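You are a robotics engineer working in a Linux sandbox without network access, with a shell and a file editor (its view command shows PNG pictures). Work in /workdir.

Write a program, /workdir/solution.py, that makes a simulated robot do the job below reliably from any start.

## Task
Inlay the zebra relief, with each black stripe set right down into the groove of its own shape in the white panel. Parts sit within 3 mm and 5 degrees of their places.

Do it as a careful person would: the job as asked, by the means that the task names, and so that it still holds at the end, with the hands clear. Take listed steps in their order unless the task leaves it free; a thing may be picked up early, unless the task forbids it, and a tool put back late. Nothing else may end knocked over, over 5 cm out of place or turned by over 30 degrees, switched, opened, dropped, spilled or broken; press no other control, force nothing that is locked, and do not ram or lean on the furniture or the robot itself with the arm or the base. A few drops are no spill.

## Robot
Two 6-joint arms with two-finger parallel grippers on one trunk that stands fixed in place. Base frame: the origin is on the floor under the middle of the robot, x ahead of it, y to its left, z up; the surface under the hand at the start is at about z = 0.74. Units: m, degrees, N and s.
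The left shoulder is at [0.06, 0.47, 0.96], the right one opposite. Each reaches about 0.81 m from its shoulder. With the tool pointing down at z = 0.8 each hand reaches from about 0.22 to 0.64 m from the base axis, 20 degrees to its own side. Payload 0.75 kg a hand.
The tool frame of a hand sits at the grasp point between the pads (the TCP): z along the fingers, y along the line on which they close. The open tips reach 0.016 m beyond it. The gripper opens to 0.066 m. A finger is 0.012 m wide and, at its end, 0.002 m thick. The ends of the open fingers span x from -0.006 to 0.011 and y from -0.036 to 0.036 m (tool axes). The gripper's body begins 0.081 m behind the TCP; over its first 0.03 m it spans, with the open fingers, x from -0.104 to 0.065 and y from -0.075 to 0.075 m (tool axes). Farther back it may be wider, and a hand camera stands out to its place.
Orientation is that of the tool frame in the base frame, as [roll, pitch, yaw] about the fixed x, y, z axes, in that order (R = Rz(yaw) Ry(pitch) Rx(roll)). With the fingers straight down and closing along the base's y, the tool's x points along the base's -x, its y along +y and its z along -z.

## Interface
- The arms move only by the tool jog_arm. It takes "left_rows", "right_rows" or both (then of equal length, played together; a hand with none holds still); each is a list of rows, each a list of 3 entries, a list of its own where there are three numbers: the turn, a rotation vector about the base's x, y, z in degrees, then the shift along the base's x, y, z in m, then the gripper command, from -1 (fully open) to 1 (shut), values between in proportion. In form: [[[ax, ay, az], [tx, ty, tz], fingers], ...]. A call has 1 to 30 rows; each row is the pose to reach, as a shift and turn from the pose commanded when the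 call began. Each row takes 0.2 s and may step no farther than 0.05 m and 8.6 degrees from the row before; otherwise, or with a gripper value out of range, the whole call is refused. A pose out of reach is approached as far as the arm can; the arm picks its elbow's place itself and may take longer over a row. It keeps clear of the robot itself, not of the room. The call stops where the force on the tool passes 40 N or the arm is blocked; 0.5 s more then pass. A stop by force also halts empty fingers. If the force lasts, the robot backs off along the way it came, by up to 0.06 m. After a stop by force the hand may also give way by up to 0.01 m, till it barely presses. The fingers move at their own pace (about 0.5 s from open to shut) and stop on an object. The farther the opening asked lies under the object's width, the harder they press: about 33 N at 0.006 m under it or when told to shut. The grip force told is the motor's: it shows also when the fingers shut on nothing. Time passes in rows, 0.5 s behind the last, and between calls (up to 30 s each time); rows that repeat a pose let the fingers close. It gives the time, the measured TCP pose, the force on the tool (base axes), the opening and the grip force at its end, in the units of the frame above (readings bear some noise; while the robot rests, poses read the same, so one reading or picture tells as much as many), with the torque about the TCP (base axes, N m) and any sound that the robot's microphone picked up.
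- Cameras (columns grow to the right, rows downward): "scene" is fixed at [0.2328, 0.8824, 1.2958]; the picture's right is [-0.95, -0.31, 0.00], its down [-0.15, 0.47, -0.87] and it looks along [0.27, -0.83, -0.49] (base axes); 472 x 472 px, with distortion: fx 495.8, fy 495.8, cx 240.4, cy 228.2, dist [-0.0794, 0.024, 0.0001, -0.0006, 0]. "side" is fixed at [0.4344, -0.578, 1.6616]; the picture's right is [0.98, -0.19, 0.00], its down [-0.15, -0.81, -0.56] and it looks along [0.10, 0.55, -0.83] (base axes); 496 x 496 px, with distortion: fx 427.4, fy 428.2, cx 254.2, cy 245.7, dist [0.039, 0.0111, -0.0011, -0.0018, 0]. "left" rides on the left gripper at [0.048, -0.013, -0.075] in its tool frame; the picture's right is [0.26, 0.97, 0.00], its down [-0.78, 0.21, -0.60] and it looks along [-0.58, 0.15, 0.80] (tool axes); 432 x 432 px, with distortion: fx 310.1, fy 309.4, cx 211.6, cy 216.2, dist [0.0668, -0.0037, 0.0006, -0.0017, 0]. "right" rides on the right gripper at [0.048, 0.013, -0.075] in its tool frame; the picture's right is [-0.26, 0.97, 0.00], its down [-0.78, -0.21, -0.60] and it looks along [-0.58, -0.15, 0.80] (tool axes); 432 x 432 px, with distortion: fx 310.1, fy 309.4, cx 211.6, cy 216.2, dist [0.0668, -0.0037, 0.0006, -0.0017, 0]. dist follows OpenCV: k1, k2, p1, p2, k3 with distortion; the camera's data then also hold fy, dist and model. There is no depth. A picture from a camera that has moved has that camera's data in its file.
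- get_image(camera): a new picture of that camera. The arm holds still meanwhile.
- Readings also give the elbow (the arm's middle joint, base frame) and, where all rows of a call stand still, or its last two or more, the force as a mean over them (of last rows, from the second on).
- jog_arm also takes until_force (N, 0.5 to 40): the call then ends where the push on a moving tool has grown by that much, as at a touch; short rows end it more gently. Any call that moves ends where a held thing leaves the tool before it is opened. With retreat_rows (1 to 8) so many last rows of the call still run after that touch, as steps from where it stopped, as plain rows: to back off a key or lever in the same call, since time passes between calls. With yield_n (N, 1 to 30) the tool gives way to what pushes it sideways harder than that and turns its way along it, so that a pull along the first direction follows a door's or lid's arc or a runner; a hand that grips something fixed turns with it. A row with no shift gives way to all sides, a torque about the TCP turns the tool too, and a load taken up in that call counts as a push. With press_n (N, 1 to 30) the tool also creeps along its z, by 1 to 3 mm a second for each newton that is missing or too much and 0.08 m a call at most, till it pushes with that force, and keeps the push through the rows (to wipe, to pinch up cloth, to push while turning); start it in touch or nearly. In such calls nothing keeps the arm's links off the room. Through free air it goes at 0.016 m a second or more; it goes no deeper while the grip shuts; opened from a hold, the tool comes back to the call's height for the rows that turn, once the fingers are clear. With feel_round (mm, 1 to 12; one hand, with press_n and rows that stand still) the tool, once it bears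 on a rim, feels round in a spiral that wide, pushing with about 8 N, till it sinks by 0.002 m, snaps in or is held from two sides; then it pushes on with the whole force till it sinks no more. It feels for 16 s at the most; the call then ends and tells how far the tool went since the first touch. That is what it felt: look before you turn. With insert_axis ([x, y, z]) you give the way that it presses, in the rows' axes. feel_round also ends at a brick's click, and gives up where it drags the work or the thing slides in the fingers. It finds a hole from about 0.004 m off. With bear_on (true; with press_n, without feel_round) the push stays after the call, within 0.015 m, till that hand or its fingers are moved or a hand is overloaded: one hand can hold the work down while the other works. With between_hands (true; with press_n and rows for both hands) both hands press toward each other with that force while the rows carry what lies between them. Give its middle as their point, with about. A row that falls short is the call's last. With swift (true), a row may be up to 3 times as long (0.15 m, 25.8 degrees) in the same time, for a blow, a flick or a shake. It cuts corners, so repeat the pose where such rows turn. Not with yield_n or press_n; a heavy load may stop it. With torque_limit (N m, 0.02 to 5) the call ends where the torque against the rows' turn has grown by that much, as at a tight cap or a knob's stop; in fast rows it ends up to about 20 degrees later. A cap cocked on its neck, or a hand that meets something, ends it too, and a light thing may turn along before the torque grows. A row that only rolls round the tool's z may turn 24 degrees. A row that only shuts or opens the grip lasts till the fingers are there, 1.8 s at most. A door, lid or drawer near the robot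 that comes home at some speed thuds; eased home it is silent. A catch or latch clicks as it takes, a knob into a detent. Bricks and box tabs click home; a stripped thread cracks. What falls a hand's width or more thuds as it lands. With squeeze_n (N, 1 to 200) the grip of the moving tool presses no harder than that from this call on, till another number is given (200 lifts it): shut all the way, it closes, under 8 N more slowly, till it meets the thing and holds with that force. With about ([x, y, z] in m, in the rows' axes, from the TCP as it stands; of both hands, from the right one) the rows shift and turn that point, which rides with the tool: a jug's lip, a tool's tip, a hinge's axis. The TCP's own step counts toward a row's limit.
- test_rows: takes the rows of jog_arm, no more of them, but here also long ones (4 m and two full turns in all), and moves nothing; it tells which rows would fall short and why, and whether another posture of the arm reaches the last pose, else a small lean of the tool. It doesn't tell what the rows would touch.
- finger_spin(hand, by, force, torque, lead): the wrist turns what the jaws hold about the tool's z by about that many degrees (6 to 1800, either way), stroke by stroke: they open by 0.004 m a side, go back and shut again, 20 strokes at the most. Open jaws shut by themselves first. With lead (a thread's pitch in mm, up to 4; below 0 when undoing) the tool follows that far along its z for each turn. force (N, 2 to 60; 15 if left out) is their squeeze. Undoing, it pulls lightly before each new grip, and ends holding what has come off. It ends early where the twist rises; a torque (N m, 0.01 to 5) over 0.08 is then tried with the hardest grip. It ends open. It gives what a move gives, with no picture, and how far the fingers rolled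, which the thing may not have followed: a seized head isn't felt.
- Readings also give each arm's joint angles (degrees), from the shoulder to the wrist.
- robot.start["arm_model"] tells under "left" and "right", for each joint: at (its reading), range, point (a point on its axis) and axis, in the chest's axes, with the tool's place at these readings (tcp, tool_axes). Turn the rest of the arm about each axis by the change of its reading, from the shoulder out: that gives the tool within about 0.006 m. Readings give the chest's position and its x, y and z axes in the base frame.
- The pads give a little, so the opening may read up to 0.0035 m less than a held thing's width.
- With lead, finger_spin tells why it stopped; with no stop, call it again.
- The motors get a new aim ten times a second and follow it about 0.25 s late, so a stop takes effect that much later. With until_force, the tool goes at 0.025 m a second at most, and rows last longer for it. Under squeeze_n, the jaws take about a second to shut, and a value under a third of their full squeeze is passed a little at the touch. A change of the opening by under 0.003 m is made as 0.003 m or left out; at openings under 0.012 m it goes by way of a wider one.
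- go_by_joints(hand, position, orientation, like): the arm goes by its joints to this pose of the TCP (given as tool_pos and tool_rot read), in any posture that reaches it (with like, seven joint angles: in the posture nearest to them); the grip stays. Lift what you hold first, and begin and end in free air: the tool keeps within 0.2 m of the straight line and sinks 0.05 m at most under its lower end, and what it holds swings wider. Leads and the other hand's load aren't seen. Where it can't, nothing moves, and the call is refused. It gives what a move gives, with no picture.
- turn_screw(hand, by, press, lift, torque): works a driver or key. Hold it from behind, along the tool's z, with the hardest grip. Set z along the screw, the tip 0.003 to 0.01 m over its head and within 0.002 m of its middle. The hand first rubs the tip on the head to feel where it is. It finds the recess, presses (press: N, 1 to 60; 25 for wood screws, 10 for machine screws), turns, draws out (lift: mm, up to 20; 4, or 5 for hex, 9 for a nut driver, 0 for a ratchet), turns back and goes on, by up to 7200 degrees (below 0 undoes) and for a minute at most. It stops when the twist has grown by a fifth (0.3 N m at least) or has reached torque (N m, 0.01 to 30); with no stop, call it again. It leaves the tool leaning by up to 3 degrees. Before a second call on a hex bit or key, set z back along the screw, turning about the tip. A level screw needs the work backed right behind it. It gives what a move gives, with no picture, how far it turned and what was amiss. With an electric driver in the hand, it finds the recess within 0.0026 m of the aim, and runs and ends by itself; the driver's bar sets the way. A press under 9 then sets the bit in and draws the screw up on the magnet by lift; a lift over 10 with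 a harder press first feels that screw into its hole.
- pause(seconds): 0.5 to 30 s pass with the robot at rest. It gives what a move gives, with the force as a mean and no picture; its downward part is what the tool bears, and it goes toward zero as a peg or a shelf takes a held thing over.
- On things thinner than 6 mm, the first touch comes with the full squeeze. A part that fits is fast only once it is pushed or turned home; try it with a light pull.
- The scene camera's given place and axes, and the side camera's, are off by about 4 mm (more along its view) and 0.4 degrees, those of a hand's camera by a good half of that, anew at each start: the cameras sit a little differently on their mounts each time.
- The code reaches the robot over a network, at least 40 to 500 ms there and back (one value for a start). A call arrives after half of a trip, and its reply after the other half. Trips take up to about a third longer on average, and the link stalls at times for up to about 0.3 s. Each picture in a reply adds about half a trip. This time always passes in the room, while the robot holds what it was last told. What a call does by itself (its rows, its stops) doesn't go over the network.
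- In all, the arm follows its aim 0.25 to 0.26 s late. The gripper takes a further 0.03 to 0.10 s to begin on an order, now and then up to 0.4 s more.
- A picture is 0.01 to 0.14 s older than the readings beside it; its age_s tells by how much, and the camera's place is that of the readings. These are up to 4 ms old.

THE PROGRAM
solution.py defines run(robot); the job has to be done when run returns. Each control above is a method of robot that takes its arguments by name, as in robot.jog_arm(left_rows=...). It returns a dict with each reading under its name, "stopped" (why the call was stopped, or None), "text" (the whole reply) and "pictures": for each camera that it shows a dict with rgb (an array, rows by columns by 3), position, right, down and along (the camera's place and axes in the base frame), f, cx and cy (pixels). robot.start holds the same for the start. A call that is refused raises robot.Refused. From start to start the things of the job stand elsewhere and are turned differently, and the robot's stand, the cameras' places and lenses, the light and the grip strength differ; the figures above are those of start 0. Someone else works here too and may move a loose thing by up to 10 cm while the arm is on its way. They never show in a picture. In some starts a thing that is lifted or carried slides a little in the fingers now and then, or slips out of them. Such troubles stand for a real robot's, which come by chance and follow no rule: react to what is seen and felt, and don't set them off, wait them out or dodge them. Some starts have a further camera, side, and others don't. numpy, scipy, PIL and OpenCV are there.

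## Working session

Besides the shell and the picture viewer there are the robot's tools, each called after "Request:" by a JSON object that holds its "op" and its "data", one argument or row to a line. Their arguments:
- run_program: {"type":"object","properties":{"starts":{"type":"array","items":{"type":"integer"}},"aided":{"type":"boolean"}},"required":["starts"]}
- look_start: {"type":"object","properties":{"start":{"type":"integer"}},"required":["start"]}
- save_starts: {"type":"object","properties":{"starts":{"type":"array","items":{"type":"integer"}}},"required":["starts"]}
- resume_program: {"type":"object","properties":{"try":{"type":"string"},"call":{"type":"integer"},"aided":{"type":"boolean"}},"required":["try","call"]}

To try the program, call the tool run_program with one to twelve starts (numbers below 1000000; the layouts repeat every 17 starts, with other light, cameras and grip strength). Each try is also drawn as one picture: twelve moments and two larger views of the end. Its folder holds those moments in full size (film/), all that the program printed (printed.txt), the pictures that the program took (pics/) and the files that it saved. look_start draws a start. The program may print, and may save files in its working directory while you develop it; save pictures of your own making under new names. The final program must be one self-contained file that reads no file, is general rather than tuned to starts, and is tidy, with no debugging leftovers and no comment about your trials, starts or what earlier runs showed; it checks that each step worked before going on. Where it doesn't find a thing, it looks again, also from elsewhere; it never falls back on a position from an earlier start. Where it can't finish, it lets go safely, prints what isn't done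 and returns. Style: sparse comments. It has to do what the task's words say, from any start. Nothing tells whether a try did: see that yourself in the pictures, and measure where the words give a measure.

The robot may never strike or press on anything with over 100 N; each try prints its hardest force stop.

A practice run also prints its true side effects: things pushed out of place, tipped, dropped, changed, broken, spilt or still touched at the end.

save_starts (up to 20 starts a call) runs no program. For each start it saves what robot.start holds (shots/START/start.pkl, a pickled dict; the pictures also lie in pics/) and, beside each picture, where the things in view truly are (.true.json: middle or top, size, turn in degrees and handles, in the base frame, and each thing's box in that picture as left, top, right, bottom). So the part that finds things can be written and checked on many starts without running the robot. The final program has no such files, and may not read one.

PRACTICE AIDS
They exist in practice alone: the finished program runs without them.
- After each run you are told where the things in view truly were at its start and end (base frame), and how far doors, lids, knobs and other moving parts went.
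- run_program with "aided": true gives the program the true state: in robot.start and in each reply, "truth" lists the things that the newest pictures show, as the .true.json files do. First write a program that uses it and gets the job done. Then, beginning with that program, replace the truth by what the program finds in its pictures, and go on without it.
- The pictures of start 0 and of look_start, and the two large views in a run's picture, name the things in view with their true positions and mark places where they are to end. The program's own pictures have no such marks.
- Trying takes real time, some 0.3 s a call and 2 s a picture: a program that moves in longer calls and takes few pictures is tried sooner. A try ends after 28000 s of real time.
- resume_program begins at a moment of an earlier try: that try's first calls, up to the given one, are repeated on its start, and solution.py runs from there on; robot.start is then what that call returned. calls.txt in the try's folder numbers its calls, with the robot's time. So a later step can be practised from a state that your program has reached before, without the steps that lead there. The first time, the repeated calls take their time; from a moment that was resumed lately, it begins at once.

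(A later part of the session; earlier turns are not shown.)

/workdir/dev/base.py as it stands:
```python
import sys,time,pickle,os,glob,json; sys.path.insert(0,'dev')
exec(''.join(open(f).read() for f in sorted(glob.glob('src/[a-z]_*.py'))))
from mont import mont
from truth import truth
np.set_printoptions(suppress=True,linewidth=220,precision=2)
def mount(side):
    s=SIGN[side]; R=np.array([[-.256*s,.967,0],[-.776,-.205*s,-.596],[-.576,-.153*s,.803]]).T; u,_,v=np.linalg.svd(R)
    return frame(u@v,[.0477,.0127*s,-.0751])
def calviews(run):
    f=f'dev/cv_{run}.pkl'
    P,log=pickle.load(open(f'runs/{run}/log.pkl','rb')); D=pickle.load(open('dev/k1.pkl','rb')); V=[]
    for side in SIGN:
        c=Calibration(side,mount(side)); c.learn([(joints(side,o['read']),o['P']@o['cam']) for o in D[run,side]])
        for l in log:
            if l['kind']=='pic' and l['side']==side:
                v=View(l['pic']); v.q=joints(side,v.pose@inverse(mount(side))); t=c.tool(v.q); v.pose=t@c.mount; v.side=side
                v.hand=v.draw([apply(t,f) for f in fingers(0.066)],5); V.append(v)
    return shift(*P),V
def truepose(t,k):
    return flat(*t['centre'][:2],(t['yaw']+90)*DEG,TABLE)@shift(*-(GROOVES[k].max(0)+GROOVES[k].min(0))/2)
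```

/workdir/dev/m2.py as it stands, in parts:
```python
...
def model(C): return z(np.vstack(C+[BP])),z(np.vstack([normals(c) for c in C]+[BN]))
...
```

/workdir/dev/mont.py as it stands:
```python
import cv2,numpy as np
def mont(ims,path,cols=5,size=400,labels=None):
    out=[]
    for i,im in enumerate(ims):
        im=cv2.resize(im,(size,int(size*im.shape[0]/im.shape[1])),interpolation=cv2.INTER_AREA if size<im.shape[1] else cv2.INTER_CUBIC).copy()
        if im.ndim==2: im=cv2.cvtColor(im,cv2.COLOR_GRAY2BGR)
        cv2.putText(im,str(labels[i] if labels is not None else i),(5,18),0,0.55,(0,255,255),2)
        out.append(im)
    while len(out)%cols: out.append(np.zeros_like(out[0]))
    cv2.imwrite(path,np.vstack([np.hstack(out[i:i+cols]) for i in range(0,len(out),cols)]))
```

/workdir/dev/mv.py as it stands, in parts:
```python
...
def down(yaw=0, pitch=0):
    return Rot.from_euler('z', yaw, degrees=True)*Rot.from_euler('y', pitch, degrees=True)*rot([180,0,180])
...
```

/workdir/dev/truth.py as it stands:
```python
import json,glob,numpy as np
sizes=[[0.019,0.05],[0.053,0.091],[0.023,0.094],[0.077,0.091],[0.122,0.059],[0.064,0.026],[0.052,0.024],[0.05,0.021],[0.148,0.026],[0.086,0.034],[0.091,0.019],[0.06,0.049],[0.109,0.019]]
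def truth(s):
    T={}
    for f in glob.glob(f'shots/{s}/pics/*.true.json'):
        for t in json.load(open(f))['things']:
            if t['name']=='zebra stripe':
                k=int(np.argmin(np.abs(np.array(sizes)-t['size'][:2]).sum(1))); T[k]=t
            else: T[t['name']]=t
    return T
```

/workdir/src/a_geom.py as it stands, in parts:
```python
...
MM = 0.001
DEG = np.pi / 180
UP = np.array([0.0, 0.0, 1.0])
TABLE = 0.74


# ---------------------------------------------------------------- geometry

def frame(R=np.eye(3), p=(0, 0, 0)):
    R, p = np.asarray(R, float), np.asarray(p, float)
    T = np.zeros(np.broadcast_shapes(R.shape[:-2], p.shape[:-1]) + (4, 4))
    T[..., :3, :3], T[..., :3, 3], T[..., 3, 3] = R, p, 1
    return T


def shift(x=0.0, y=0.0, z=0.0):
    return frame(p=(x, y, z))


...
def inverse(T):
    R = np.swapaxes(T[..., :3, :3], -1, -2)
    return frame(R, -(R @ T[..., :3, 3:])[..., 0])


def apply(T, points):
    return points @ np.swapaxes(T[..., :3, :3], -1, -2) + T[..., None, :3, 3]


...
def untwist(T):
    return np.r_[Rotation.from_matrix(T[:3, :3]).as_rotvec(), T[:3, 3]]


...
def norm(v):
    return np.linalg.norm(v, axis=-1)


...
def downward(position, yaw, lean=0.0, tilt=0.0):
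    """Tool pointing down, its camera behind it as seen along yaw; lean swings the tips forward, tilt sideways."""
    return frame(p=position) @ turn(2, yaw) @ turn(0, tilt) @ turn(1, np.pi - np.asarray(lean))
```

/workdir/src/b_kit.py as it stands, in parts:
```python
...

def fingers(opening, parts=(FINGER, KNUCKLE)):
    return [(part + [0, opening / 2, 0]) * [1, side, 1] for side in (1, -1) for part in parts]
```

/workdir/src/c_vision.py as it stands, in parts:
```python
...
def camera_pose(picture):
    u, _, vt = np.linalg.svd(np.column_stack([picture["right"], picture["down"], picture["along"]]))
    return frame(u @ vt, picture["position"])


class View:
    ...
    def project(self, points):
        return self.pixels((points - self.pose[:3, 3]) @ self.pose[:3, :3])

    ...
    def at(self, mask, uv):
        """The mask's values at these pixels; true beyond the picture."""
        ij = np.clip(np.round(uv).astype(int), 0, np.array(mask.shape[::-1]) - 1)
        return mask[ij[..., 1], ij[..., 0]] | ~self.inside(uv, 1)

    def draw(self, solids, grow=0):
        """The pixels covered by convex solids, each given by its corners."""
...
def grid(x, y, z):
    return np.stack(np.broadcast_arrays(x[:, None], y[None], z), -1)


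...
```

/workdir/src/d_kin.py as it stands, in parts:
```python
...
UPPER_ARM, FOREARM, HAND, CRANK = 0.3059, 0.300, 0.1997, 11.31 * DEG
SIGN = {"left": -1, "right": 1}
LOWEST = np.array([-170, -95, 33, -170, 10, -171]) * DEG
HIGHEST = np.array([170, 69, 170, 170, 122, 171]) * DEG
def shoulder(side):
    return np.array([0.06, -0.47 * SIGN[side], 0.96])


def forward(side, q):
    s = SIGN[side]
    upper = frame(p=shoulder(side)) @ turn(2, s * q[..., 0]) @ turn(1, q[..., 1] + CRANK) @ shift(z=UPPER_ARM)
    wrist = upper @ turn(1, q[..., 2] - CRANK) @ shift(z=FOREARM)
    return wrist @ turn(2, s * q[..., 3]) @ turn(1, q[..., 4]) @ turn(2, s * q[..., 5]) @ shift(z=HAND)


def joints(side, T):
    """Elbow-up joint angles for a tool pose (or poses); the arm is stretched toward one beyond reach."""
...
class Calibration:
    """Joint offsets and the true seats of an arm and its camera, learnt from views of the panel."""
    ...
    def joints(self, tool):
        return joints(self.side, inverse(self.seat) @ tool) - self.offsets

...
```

View /workdir/view/t.png

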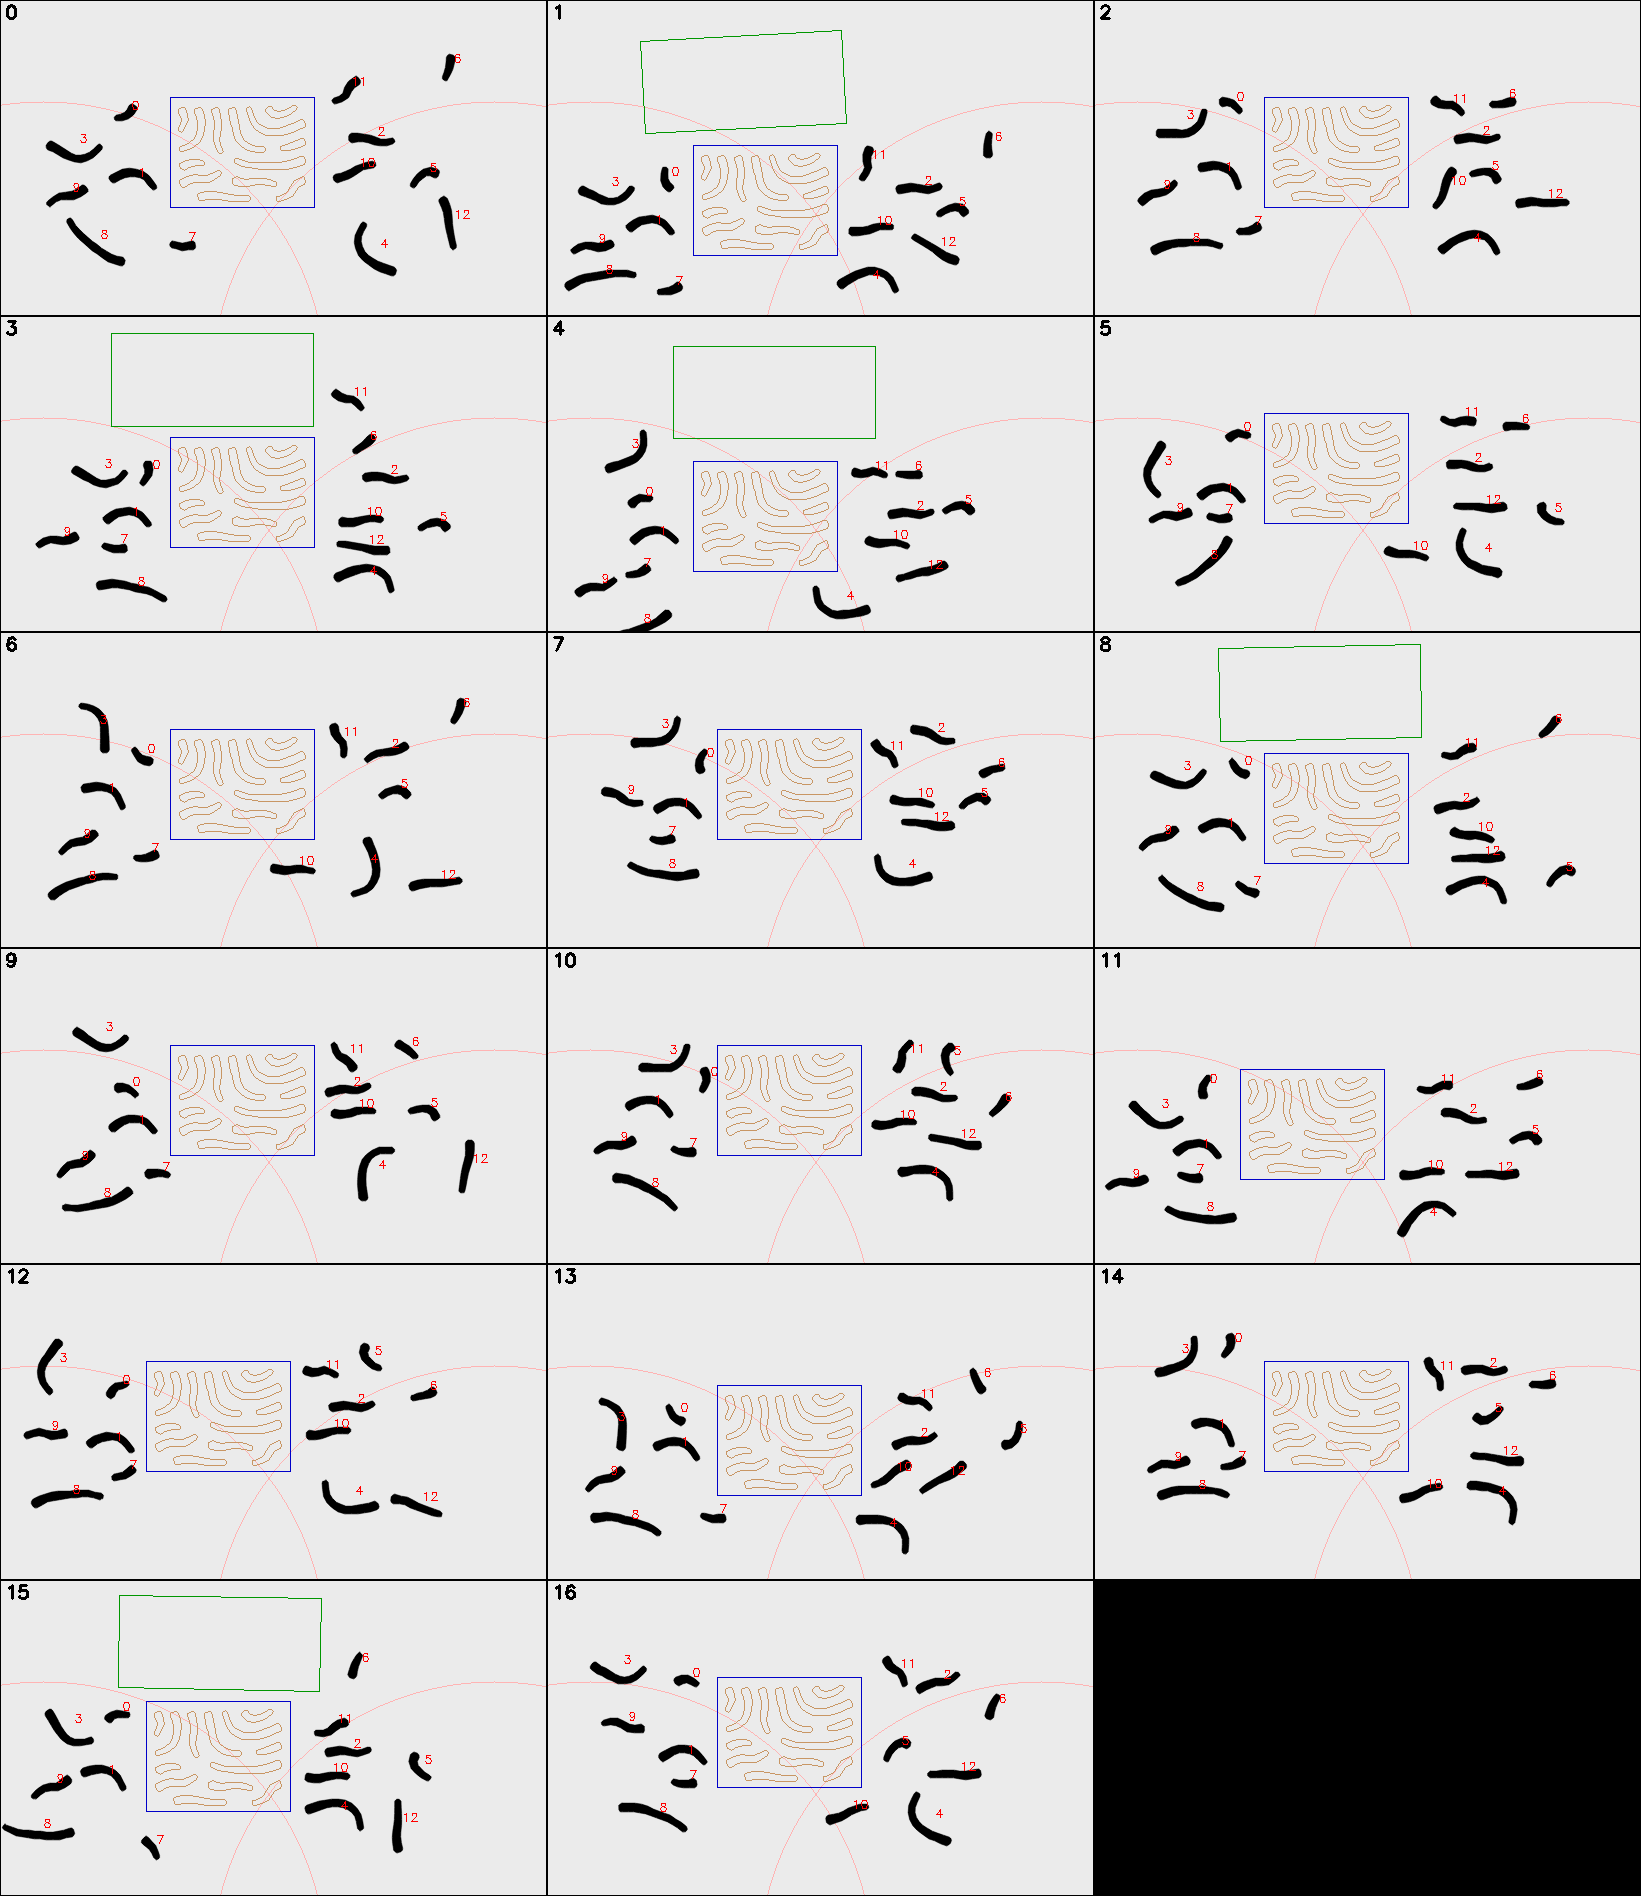

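```bash
cd /workdir && python - <<'EOF'
s=open('src/a_geom.py').read()
s+='''

def attitude(T):
    """Yaw, lean and tilt of a tool that points roughly down."""
    return np.array([np.arctan2(-T[0, 1], T[1, 1]), np.arctan2(-T[2, 0], -T[2, 2]), np.arcsin(T[2, 1])])


def wrapped(angle):
    return (angle + np.pi) % (2 * np.pi) - np.pi


def raised(T, height):
    return shift(z=height) @ T
'''
open('src/a_geom.py','w').write(s)
s=open('src/b_kit.py').read()
s=s.replace('''

def fingers(''','''BODY = np.array([[x, y, z] for z in (-81, -125) for x, y in
                 ((-104, -45), (-104, 45), (-45, -75), (-45, 75), (45, -75), (45, 75), (70, -45), (70, 45))]) * MM
TIP = np.array([2.3, 0, 16]) * MM


def fingers(''')
open('src/b_kit.py','w').write(s)
EOF
cat > src/e_arm.py <<'EOF'


class Trouble(Exception):
    """A step didn't work out."""


def stretch(q):
    return UPPER_ARM * np.sin(q[..., 1] + CRANK) + FOREARM * np.sin(q[..., 1] + q[..., 2])


def sag(q):
    """How far the joints' aims must lie from where they are to rest, against gravity."""
    return np.array([0, -2.9 * stretch(q), -0.27, 0, 0, 0]) * DEG


def lag(q):
    """How far friction lets each joint trail its aim."""
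    return np.array([0.14, max(0.9, 2.35 * stretch(q)), 0.4, 0.17, 0.25, 0.19]) * DEG


def tips(tool):
    return tool[..., :3, 3] + tool[..., :3, :3] @ TIP


def tool_at(tip, yaw, lean=0.0, tilt=0.0):
    return downward(tip, yaw, lean, tilt) @ shift(*-TIP)


class Arm:
    """Moves to true tool poses, leading each joint by the lag that its friction causes."""
    SPAN = 0.594

    def __init__(self, robot, side):
        self.robot, self.side = robot, side
        self.read(robot.start)
        mount = inverse(forward(side, self.q)) @ camera_pose(robot.start["pictures"][side])
        self.model = Calibration(side, mount)
        self.aim = self.q + sag(self.q)
        self.grip = -1.0
        self.fence = 0.55

    def read(self, reply):
        rotation = Rotation.from_euler("xyz", reply[self.side + "_tool_rot"], degrees=True).as_matrix()
        self.q = joints(self.side, frame(rotation, reply[self.side + "_tool_pos"]))
        self.opening = reply[self.side + "_gripper_width"]
        self.reply = reply  #DBG

    @property
    def tool(self):
        return self.model.tool(self.q)

    def slack(self, tools):
        """How far the joint nearest to its limit is from it."""
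        q = self.model.joints(tools)
        return np.minimum(q - LOWEST, HIGHEST - q).min(-1)

    def look(self):
        view = View(self.robot.get_image(camera=self.side)["pictures"][self.side])
        view.q = joints(self.side, view.pose @ inverse(self.model.drawn_mount))
        view.opening = self.opening
        view.side = self.side  #DBG
        return self.place(view)

    def place(self, view):
        view.tool = self.model.tool(view.q)
        view.pose = view.tool @ self.model.mount
        view.hand = view.draw([apply(view.tool, part) for part in fingers(view.opening)], 4)
        return view

    def send(self, aims, touching=False):
        """Plays joint aims as rows; raises Trouble where the robot cuts them short."""
        steps = []
        for a, b in zip([self.aim, *aims], aims):
            change = untwist(inverse(forward(self.side, a)) @ forward(self.side, b))
            count = int(max(norm(change[:3]) / (8.3 * DEG), norm(change[3:]) / (47 * MM))) + 1
            steps += list(np.linspace(a, b, count + 1)[1:])
        for first in range(0, len(steps), 30):
            batch, origin, before = steps[first:first + 30], forward(self.side, self.aim), self.q
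            rows = [[Rotation.from_matrix(T[:3, :3] @ origin[:3, :3].T).as_rotvec(degrees=True).tolist(),
                     (T - origin)[:3, 3].tolist(), self.grip] for T in forward(self.side, np.array(batch))]
            reply = self.robot.jog_arm(**{self.side + "_rows": rows})
            self.read(reply)
            MOVES.append((self.side, touching, before, self.aim, np.array(batch), self.q, reply["time_s"]))  #DBG
            rest, band = self.q + sag(self.q), lag(self.q)
            if reply["stopped"] or "short" in reply["text"]:
                print('STOP', reply["stopped"], reply["text"][:300])  #DBG
                self.aim = rest
                raise Trouble(f"the {self.side} arm was stopped: {reply['stopped'] or 'out of reach'}")
            self.aim = batch[-1]
            if not touching and first + 30 >= len(steps):
                lead = np.clip(self.aim - rest, -band, band)
                moved = (self.q - before) * np.sign(lead) > 0.15 * DEG
                self.aim = rest + np.where(moved & (np.abs(lead) > band / 2), band * np.sign(lead), lead)

    def follow(self, tools, touching=False):
        path = self.model.joints(np.array(tools))
        path[:, 5] = np.clip(np.unwrap(np.r_[self.q[5], path[:, 5]])[1:], -174 * DEG, 174 * DEG)
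        lead, aims = self.aim - self.q - sag(self.q), []
        for a, b in zip([self.q, *path], path):
            lead = np.clip(lead + lag(b) * (b - a) / (0.06 * DEG), -lag(b), lag(b))
            aims.append(b + sag(b) + lead)
        self.send(aims + aims[-1:], touching)

    def within_reach(self, tools):
        wrist = apply(inverse(self.model.seat), tools[..., :3, 3] - HAND * tools[..., :3, 2]) - shoulder(self.side)
        radius = norm(wrist[..., :2])
        excess = np.maximum(radius - np.sqrt(self.SPAN ** 2 - wrist[..., 2] ** 2), 0)
        return frame(p=-(excess / radius)[..., None] * wrist * [1, 1, 0]).reshape(tools.shape) @ tools

    def overhang(self, tools):
        """How far the gripper's body reaches beyond the fence, behind which the leaflet stands."""
        body = apply(tools, BODY)
        return (body[..., 0] - self.fence - 0.15 * (body[..., 2] - TABLE)).max(-1)

    def line(self, start, goal, step):
        """Tool poses that take the fingertips straight to a goal, turning the way that the wrist allows."""
        angles, change = attitude(start), wrapped(attitude(goal) - attitude(start))
        rolls = self.model.joints(np.array([start, goal]))[:, [0, 5]] * SIGN[self.side]
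        expected = (rolls[1] - rolls[0]) @ [1, -1]
        change[0] = expected + wrapped(change[0] - expected)
        count = int(max(norm(tips(goal) - tips(start)) / step, norm(change) / (7 * DEG))) + 1
        share = np.arange(1, count + 1)[:, None] / count
        return tool_at(tips(start) + share * (tips(goal) - tips(start)), *(angles + share * change).T)

    def move(self, goal, step=10 * MM, touching=False):
        self.follow(self.line(self.tool, goal, step), touching)

    def travel(self, goal):
        """Goes up, across and down, clear of the things on the table."""
        start = self.tool
        a, b = (raised(T, max(0, CRUISE - tips(T)[2])) for T in (start, goal))
        across = self.line(a, b, 30 * MM)
        beyond, row = self.overhang(across), np.arange(1, len(across) + 1)
        allowed = np.maximum(np.maximum(self.overhang(a) - row * 0.01, beyond[-1] - (len(across) - row) * 0.01), 0)
        across = frame(p=np.outer(np.maximum(beyond - allowed, 0), [-1, 0, 0])) @ across
        rise = [*self.line(start, a, 15 * MM), a] if tips(start)[2] < CRUISE - 8 * MM else []
        fall = [b, *self.line(b, goal, 10 * MM)] if tips(goal)[2] < CRUISE - 1 * MM else []
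        self.follow([*rise, *self.within_reach(across[:-1]), b, *fall])

    def watch(self, point, distance, yaw, lean, tilt=0.0):
        """The reachable pose nearest to one that shows a point between the fingertips."""
        tool = tool_at(point, yaw, lean, tilt)
        ray = (tool @ self.model.mount)[:3, 3] - point
        tool = shift(*ray * max(distance / norm(ray) - 1, (CRUISE - point[2]) / ray[2])) @ tool
        return self.within_reach(shift(-max(self.overhang(tool), 0)) @ tool)

    def set_grip(self, opening):
        self.grip = float(np.clip(1 - opening / (33 * MM), -1, 1))

    def set_fingers(self, opening):
        self.set_grip(opening)
        self.send([self.aim], touching=True)
EOF
python - <<'EOF'
s=open('/workdir/src/a_geom.py').read()
s=s.replace("TABLE = 0.74\n","TABLE = 0.74\nCRUISE = TABLE + 0.058\nMOVES = []  #DBG\n")
open('/workdir/src/a_geom.py','w').write(s)
s=open('/workdir/src/d_kin.py').read()
s=s.replace("LOWEST = np.array([-170, -95, 33,","LOWEST = np.array([-170, -95, 32,")
open('/workdir/src/d_kin.py','w').write(s)
EOF
cat > dev/sv1.py <<'EOF'
from base import *
class R: start=pickle.load(open('shots/0/start.pkl','rb'))
A={s:Arm(R,s) for s in SIGN}
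T=tool_at(np.array([.4,.1,.8]),.7,.3,-.2); print(attitude(T),tips(T))
a=A['left']
for s in SIGN:
  a=A[s]
  for y0,y1 in((0,170),(-170,170),(100,-100),(60,-150)):
    st,g=tool_at(np.array([.4,-SIGN[s]*.3,.8]),y0*DEG,.3),tool_at(np.array([.45,0,.8]),y1*DEG,.3)
    q=a.model.joints(a.within_reach(a.line(st,g,.03))); print(s,y0,y1,(a.model.joints(st)[5]/DEG).round(),(q[::3,5]/DEG).round(),(a.model.joints(g)[5]/DEG).round())
a=A['left']; a.fence=.57
v=View(R.start['pictures']['left']); v.q=a.q; v.opening=.066; a.place(v); hand=v.draw([apply(v.tool,p) for p in fingers(.066)],12)
hand[:10]=hand[-10:]=True; hand[:,:10]=hand[:,-10:]=True
xs,ys=np.arange(.17,.79,.02),np.arange(-.04,.6,.02); G=grid(xs,ys,.749).reshape(-1,3)
W=np.where((G[:,0]>.6)&(G[:,1]<.12),0,1.)*np.where(norm((G-shoulder('left'))[:,:2])>.76,0,1)*np.where((G[:,0]>.4)&(G[:,1]<.05),0,1)
rng=np.random.default_rng(0); C=[]
for i in range(6000):
    p=[round(rng.uniform(.2,.75),2),round(rng.uniform(0,.6),2),round(rng.uniform(.26,.36),2),int(rng.integers(-12,12)*15),int(rng.integers(-6,2)*5)]
    T=a.watch(np.r_[p[:2],.74],p[2],p[3]*DEG,p[4]*DEG)
    if a.slack(T)<0 or abs(a.model.joints(T)[5])>100*DEG: continue
    v.pose=T@a.model.mount; d=G-v.pose[:3,3]; ok=~v.at(hand,v.project(G))&(d@v.pose[:3,2]>0)
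    ang=np.arccos(-d[:,2]/norm(d)); C.append((p,ok*np.clip((55*DEG-ang)/(20*DEG),0,1)*np.clip(.33/norm(d),0,1)))
M=np.array([c[1] for c in C]); print(M.shape)
val=lambda c:((1-np.exp(-1.6*c))*W).sum(-1)/W.sum()
for n in (4,5,6):
    S=list(rng.integers(0,len(C),n))
    for it in range(8*n):
        S.pop(0); S.append(int(val(M[S].sum(0)+M).argmax()))
    c=M[S].sum(0); print(n,val(c),[C[i][0] for i in S],((c<.5)*W).sum()/W.sum(),((c<1.2)*W).sum()/W.sum())
    if n>4: print('\n'.join(''.join(' ' if w==0 else str(int(min(x*2,9))) for x,w in zip(r,ww)) for r,ww in zip(c.reshape(len(xs),-1)[::-2,::-1],W.reshape(len(xs),-1)[::-2,::-1])))
EOF
python dev/sv1.py
```

```text
[ 0.7  0.3 -0.2] [0.4 0.1 0.8]
left 0 170 48.0 [  39.    8.  -22.  -48.  -67.  -84.  -98. -112. -126. -143.] -141.0
left -170 170 -153.0 [-152. -148. -144. -143.] -141.0
left 100 -100 141.0 [137. 123. 108.  90.  71.  47.  20.  -8. -33. -53.] -59.0
left 60 -150 111.0 [106.  89.  69.  44.  14. -16. -42. -63. -80. -95.] -103.0
right 0 170 48.0 [  39.    9.  -21.  -46.  -65.  -81.  -96. -108. -125.] -122.0
right -170 170 -168.0 [-164. -152. -140. -128.] -122.0
right 100 -100 -100.0 [-93. -65. -30.  11.  46.  71.  91. 109. 126. 146.] 151.0
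right 60 -150 -58.0 [ -64.  -80.  -93. -106. -118. -130. -145. -161.] -160.0
(3477, 992)
4 0.7928137191986756 [[0.69, 0.38, 0.35, -60, -30], [0.28, 0.37, 0.34, -30, -30], [0.5, 0.38, 0.36, 0, -25], [0.25, 0.2, 0.33, -75, -30]] 0.06597222222222222 0.6087962962962963
5 0.8666876843372462 [[0.25, 0.5, 0.34, -75, -25], [0.47, 0.04, 0.34, 30, -25], [0.5, 0.38, 0.36, 0, -25], [0.75, 0.46, 0.36, -90, -25], [0.25, 0.2, 0.33, -75, -30]] 0.03587962962962963 0.3576388888888889
11222200000000001110            
222220111111122222100000        
222221111333333322211100        
122333333333333333222211        
113333333333344444222221        
111333333334444442322221111     
111113334444445533332221111     
111111333344555533332222111     
431111111134456733444222133     
333333113334444445444224333     
33333333444455444221133333333333
33333333345553333222133333333333
13333311113333333344333333333311
11111111111333334444433333331111
11122211111133333344443333111111
11111111111111333332233321111111
6 0.8997566600854147 [[0.25, 0.2, 0.33, -75, -30], [0.34, 0.47, 0.33, -105, -20], [0.62, 0.37, 0.36, -90, -20], [0.56, 0.3, 0.36, -90, -30], [0.2, 0.36, 0.36, -75, -20], [0.75, 0.46, 0.36, -90, -25]] 0.011574074074074073 0.25
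11112312221111000000            
133342223311111112211101        
113343333333313322233322        
113335555555555544444332        
111333555555555555444332        
111333555555555555444432222     
333355575555555555544432222     
333355555555555555445443222     
333333113313334565655443233     
133333555534433323222325444     
22355555466555344221132222221111
23333333133335554444333222221111
33333333335555554444433222222111
22311333333555554444433322222211
11111111333355554444433332222221
01101111111333544444433332222221
```

```bash
cd /workdir; ls; ls src dev runs; wc -l src/*; cat build.py; cat src/a_geom.py src/b_kit.py
```

```text
build.py
dev
pics
runs
shots
solution.py
src
start0
view
dev:
base.py
c1.pkl
c1.py
c2.py
f1.py
f2.py
f3.py
g1.py
h1.py
ih1.py
ih2.py
k1.pkl
k1.py
k2.py
kin.py
l1.py
l2.py
l3.py
lay.py
m1.py
m2.pkl
m2.py
m3.pkl
m3.py
m4.pkl
m4.py
m5.pkl
m5.py
mont.py
mv.py
plot.py
poly.pkl
reach.py
rect0.npy
s1.py
s2.py
s3.py
s4.py
s5.py
sh1.pkl
sh1.py
sh2.pkl
sh2.py
sv1.py
t1.py
truth.py
v10.py
vis0.py
x2.py
x3.py
x4.py

runs:
002_start7
003_start7
004_start7
006_start7
007_start7
008_start3
008_start7
009_start3
010_start3
011_start3

src:
a_geom.py
b_kit.py
c_vision.py
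d_kin.py
e_arm.py
lines.txt
   86 src/a_geom.py
  139 src/b_kit.py
  149 src/c_vision.py
   66 src/d_kin.py
  152 src/e_arm.py
   22 src/lines.txt
  614 total
import sys,glob
mode=sys.argv[1]; extra=sys.argv[2:]
files=sorted(glob.glob('src/[a-z]_*.py'))
s=''.join(open(f).read() for f in files)
if mode=='final':
    s=''.join(l for l in s.splitlines(True) if '#DBG' not in l)
else:
    s=s.replace('import cv2\n','import cv2, pickle, time\nLOG=[]\nimport numpy as np\nnp.set_printoptions(suppress=True,linewidth=200,precision=2)\n',1)
    s+=''.join(open(f).read() for f in extra)
open('solution.py','w').write(s); compile(s,'solution.py','exec'); print(len(s.splitlines()),'lines')
import cv2
import numpy as np
from scipy import ndimage, optimize
from scipy.spatial import cKDTree
from scipy.spatial.transform import Rotation

MM = 0.001
DEG = np.pi / 180
UP = np.array([0.0, 0.0, 1.0])
TABLE = 0.74
CRUISE = TABLE + 0.058
MOVES = []  #DBG


# ---------------------------------------------------------------- geometry

def frame(R=np.eye(3), p=(0, 0, 0)):
    R, p = np.asarray(R, float), np.asarray(p, float)
    T = np.zeros(np.broadcast_shapes(R.shape[:-2], p.shape[:-1]) + (4, 4))
    T[..., :3, :3], T[..., :3, 3], T[..., 3, 3] = R, p, 1
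    return T


def shift(x=0.0, y=0.0, z=0.0):
    return frame(p=(x, y, z))


def turn(axis, angle):
    """Rotation (or rotations) about x, y or z, given as 0, 1 or 2."""
    angle = np.asarray(angle, float)
    T = np.zeros(angle.shape + (4, 4)) + np.eye(4)
    i, j = (axis + 1) % 3, (axis + 2) % 3
    T[..., i, i] = T[..., j, j] = np.cos(angle)
    T[..., j, i], T[..., i, j] = np.sin(angle), -np.sin(angle)
    return T


def flat(x, y, yaw, z):
    return shift(x, y, z) @ turn(2, yaw)


def inverse(T):
    R = np.swapaxes(T[..., :3, :3], -1, -2)
    return frame(R, -(R @ T[..., :3, 3:])[..., 0])


def apply(T, points):
    return points @ np.swapaxes(T[..., :3, :3], -1, -2) + T[..., None, :3, 3]


def twist(v):
    return frame(Rotation.from_rotvec(v[:3]).as_matrix(), v[3:])


def untwist(T):
    return np.r_[Rotation.from_matrix(T[:3, :3]).as_rotvec(), T[:3, 3]]


def heading(T):
    return np.arctan2(T[1, 0], T[0, 0])


def norm(v):
    return np.linalg.norm(v, axis=-1)


def unit(v):
    return v / (norm(v)[..., None] + 1e-12)


def downward(position, yaw, lean=0.0, tilt=0.0):
    """Tool pointing down, its camera behind it as seen along yaw; lean swings the tips forward, tilt sideways."""
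    return frame(p=position) @ turn(2, yaw) @ turn(0, tilt) @ turn(1, np.pi - np.asarray(lean))


def attitude(T):
    """Yaw, lean and tilt of a tool that points roughly down."""
    return np.array([np.arctan2(-T[0, 1], T[1, 1]), np.arctan2(-T[2, 0], -T[2, 2]), np.arcsin(T[2, 1])])


def wrapped(angle):
    return (angle + np.pi) % (2 * np.pi) - np.pi


def raised(T, height):
    return shift(z=height) @ T


# ---------------------------------------------------------------- the kit

# Centre lines of the grooves (x, y in mm from the middle of the panel's top), wide end first.
CENTRE_LINES = [
    [87.51, 126.09, 77.79, 121.58, 67.25, 120.33, 56.16, 123.91, 47.67, 127.65],
    [87.22, 91.75, 74.36, 87.66, 62.42, 85.15, 49.75, 85.80, 37.45, 88.76, 26.26, 94.33, 17.75, 103.58, 12.06,
     114.86, 6.83, 126.45],
    [87.09, 55.90, 75.09, 52.89, 63.06, 50.48, 50.81, 50.44, 38.48, 52.80, 26.49, 53.99, 14.81, 50.83, 3.70,
     45.55],
    [87.02, 21.04, 74.44, 18.52, 62.95, 16.20, 51.92, 13.58, 40.67, 10.94, 29.42, 6.97, 20.00, -0.01, 13.01,
     -9.42, 8.28, -20.18, 6.65, -31.55, 6.24, -43.89],
    [60.10, -125.38, 55.14, -113.73, 50.08, -101.93, 46.38, -89.64, 43.70, -77.14, 42.27, -64.29, 43.49, -51.68,
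     48.08, -39.74, 55.45, -29.24, 65.51, -21.60, 77.03, -17.64, 90.04, -14.24],
    [89.35, -55.45, 80.85, -64.01, 78.68, -75.69, 81.41, -87.51, 86.42, -98.56, 93.57, -108.56],
    [22.00, -125.41, 17.95, -116.54, 13.78, -105.34, 11.27, -93.85, 9.67, -83.91],
    [-28.23, 124.42, -24.41, 115.26, -21.10, 104.59, -20.71, 93.46, -21.74, 83.92],
    [-15.80, -125.34, -20.97, -112.86, -24.96, -100.94, -27.10, -88.19, -27.90, -75.03, -28.05, -62.43, -27.99,
     -50.34, -27.90, -38.16, -27.33, -25.58, -25.81, -12.87, -22.66, -0.66, -18.26, 12.14],
    [-63.89, 124.61, -57.48, 112.16, -53.74, 99.52, -54.82, 85.54, -55.07, 72.63, -49.57, 60.42, -42.07, 49.37],
    [-58.97, 15.12, -61.55, 3.43, -63.00, -8.16, -62.05, -19.95, -60.40, -31.42, -60.28, -43.06, -62.32, -54.49,
     -65.18, -66.01],
    [-58.48, -125.63, -64.79, -114.04, -74.71, -105.82, -86.31, -99.75, -92.50, -88.37, -95.84, -75.82],
    [-91.44, 87.11, -89.57, 73.59, -89.03, 61.49, -90.59, 48.98, -92.82, 36.89, -94.25, 24.71, -94.95, 12.56,
     -95.40, 0.41, -95.84, -12.02],
]
PANEL_HALF = np.array([0.115, 0.150])
PANEL_TOP = TABLE + 0.022
DEPTH, PLAY = 5 * MM, 1.08 * MM


def ribs(index, inset=0.0):
    """Middles, cross directions and half widths of the sections along a groove, its rounded ends included."""
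    line = np.reshape(CENTRE_LINES[index], (-1, 2)) * MM
    along = unit(np.gradient(line, axis=0))
    head, tail = np.array([5.68, 3.64]) * MM, np.array([3.01, 4.73]) * MM
    middle = np.vstack([line[0] - np.outer(head - inset * np.array([0.85, 0.45]), along[0]), line,
                        line[-1] + np.outer(tail - inset * np.array([0.25, 0.75]), along[-1])])
    across = np.pad(along, ((2, 2), (0, 0)), "edge")[:, ::-1] * [-1, 1]
    half = np.r_[3.87, 7.04, np.linspace(8.75, 5.68, len(line)), 4.51, 2.42] * MM
    return middle, across, half - inset * np.r_[1, 0.9, np.ones(len(line)), 0.85, 0.35]


def along_ring(corners, step):
    """Points along a counter-clockwise polygon, with their outward normals."""
    points, normals = [], []
    for a, b in zip(corners, np.roll(corners, -1, 0)):
        n = max(1, round(norm(b - a) / step))
        points.append(a + np.outer((np.arange(n) + 0.5) / n, b - a))
        normals.append(np.tile(unit(b - a)[::-1] * [1, -1], (n, 1)))
    return np.vstack(points), np.vstack(normals)


def lifted(points, z=0.0):
    return np.c_[points, np.full(len(points), z)]


def groove(index):
    middle, across, half = ribs(index)
    return np.vstack([middle - half[:, None] * across, (middle + half[:, None] * across)[::-1]])


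GROOVES = [groove(i) for i in range(len(CENTRE_LINES))]
BORDER = PANEL_HALF * [[1, 1], [-1, 1], [-1, -1], [1, -1]]


class Panel:
    """The edges of the panel's white top; their normals point to the white."""
    channel = 2

    def __init__(self):
        rings = [along_ring(g, 2.5 * MM) for g in GROOVES] + [along_ring(BORDER[::-1], 4 * MM)]
        self.points, self.normals = (lifted(np.vstack(part)) for part in zip(*rings))

    def outline(self, view, pose):
        return self.points, np.cross(UP, self.normals), self.normals


class Stripe:
    """A stripe in the panel's axes, its underside at z = 0; its outline is its silhouette in a view."""
    channel = 1

    def __init__(self, index):
        middle, across, half = ribs(index, PLAY)
        top = np.r_[13, 16, np.linspace(18, 17.5, len(half) - 4), 16, 13] * MM
        dome = np.pad(np.linspace(4.9, 3.7, len(half) - 4), 2, "edge") * MM
        ys = np.outer(half, [1, 1, 0.88, 0.55, 0, -0.55, -0.88, -1, -1])
        zs = np.pad(top[:, None] - np.outer(dome, [1, 0.5, 0.13, 0, 0.13, 0.5, 1]), ((0, 0), (1, 1)))
        self.centre = np.r_[np.average(middle[2:-2], 0, half[2:-2]), 0]
        self.line, self.half = lifted(middle) - self.centre, half
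        self.sections = np.dstack([middle[:, None] + ys[..., None] * across[:, None], zs]) - self.centre
        self.seat = shift(*self.centre[:2], -DEPTH)
        self.trace()

    def trace(self):
        v, w = self.sections, np.roll(self.sections, -1, 1)
        faces = unit(np.cross(v[1:] - w[:-1], v[:-1] - w[1:]))
        ends = [np.broadcast_to(unit(v[i].mean(0) * [1, 1, 0] - v[j].mean(0) * [1, 1, 0]), v[:1].shape)
                for i, j in ((0, 1), (-1, -2))]
        ringed = np.vstack([ends[0], faces, ends[1]])
        groups = [(v[:-1], v[1:], faces, np.roll(faces, 1, 1)), (v, w, ringed[1:], ringed[:-1])]
        a, b, left, right = (np.vstack([part.reshape(-1, 3) for part in parts]) for parts in zip(*groups))
        count = np.ceil(norm(b - a) / (2.5 * MM)).astype(int)
        edge = np.repeat(np.arange(len(a)), count)
        share = np.concatenate([(np.arange(n) + 0.5) / n for n in count])
        self.points = a[edge] + share[:, None] * (b - a)[edge]
        self.tangents, self.faces = unit(b - a)[edge], np.stack([left[edge], right[edge]])

    def solids(self, pose):
        placed = apply(pose, self.sections)
        return np.concatenate([placed[:-1], placed[1:]], 1)

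    def outline(self, view, pose):
        eye = (inverse(pose) @ view.pose)[:3, 3]
        facing = (self.faces * (eye - self.points)).sum(2) > 0
        rim = facing[0] != facing[1]
        points, tangents, outward = self.points[rim], self.tangents[rim], self.faces[:, rim].sum(0)
        aside = unit(np.cross(tangents, eye - points))
        aside *= np.sign((aside * outward).sum(1))[:, None]
        beside = points + aside * 1.5 * norm(eye - points)[:, None] / view.focal[0]
        clear = ~view.at(view.draw(self.solids(pose)), view.project(apply(pose, beside)))
        return points[clear], tangents[clear], aside[clear]


PANEL = Panel()
STRIPES = [Stripe(i) for i in range(len(GROOVES))]

FINGER = np.array([[7.8, 0.4, 16], [-3.3, 0.4, 16], [7.8, 2.2, 16], [-3.3, 2.2, 16],
                   [22.5, 6.5, -52], [-21, 5.2, -55], [22, 32, -52], [-21, 32, -55]]) * MM
KNUCKLE = np.array([[x, y, z] for y in (7, 32)
                    for x, z in ((19, -38), (24.5, -44), (27, -52), (24, -60), (0, -65), (0, -38))]) * MM
BODY = np.array([[x, y, z] for z in (-81, -125) for x, y in
                 ((-104, -45), (-104, 45), (-45, -75), (-45, 75), (45, -75), (45, 75), (70, -45), (70, 45))]) * MM
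TIP = np.array([2.3, 0, 16]) * MM


def fingers(opening, parts=(FINGER, KNUCKLE)):
    return [(part + [0, opening / 2, 0]) * [1, side, 1] for side in (1, -1) for part in parts]
```

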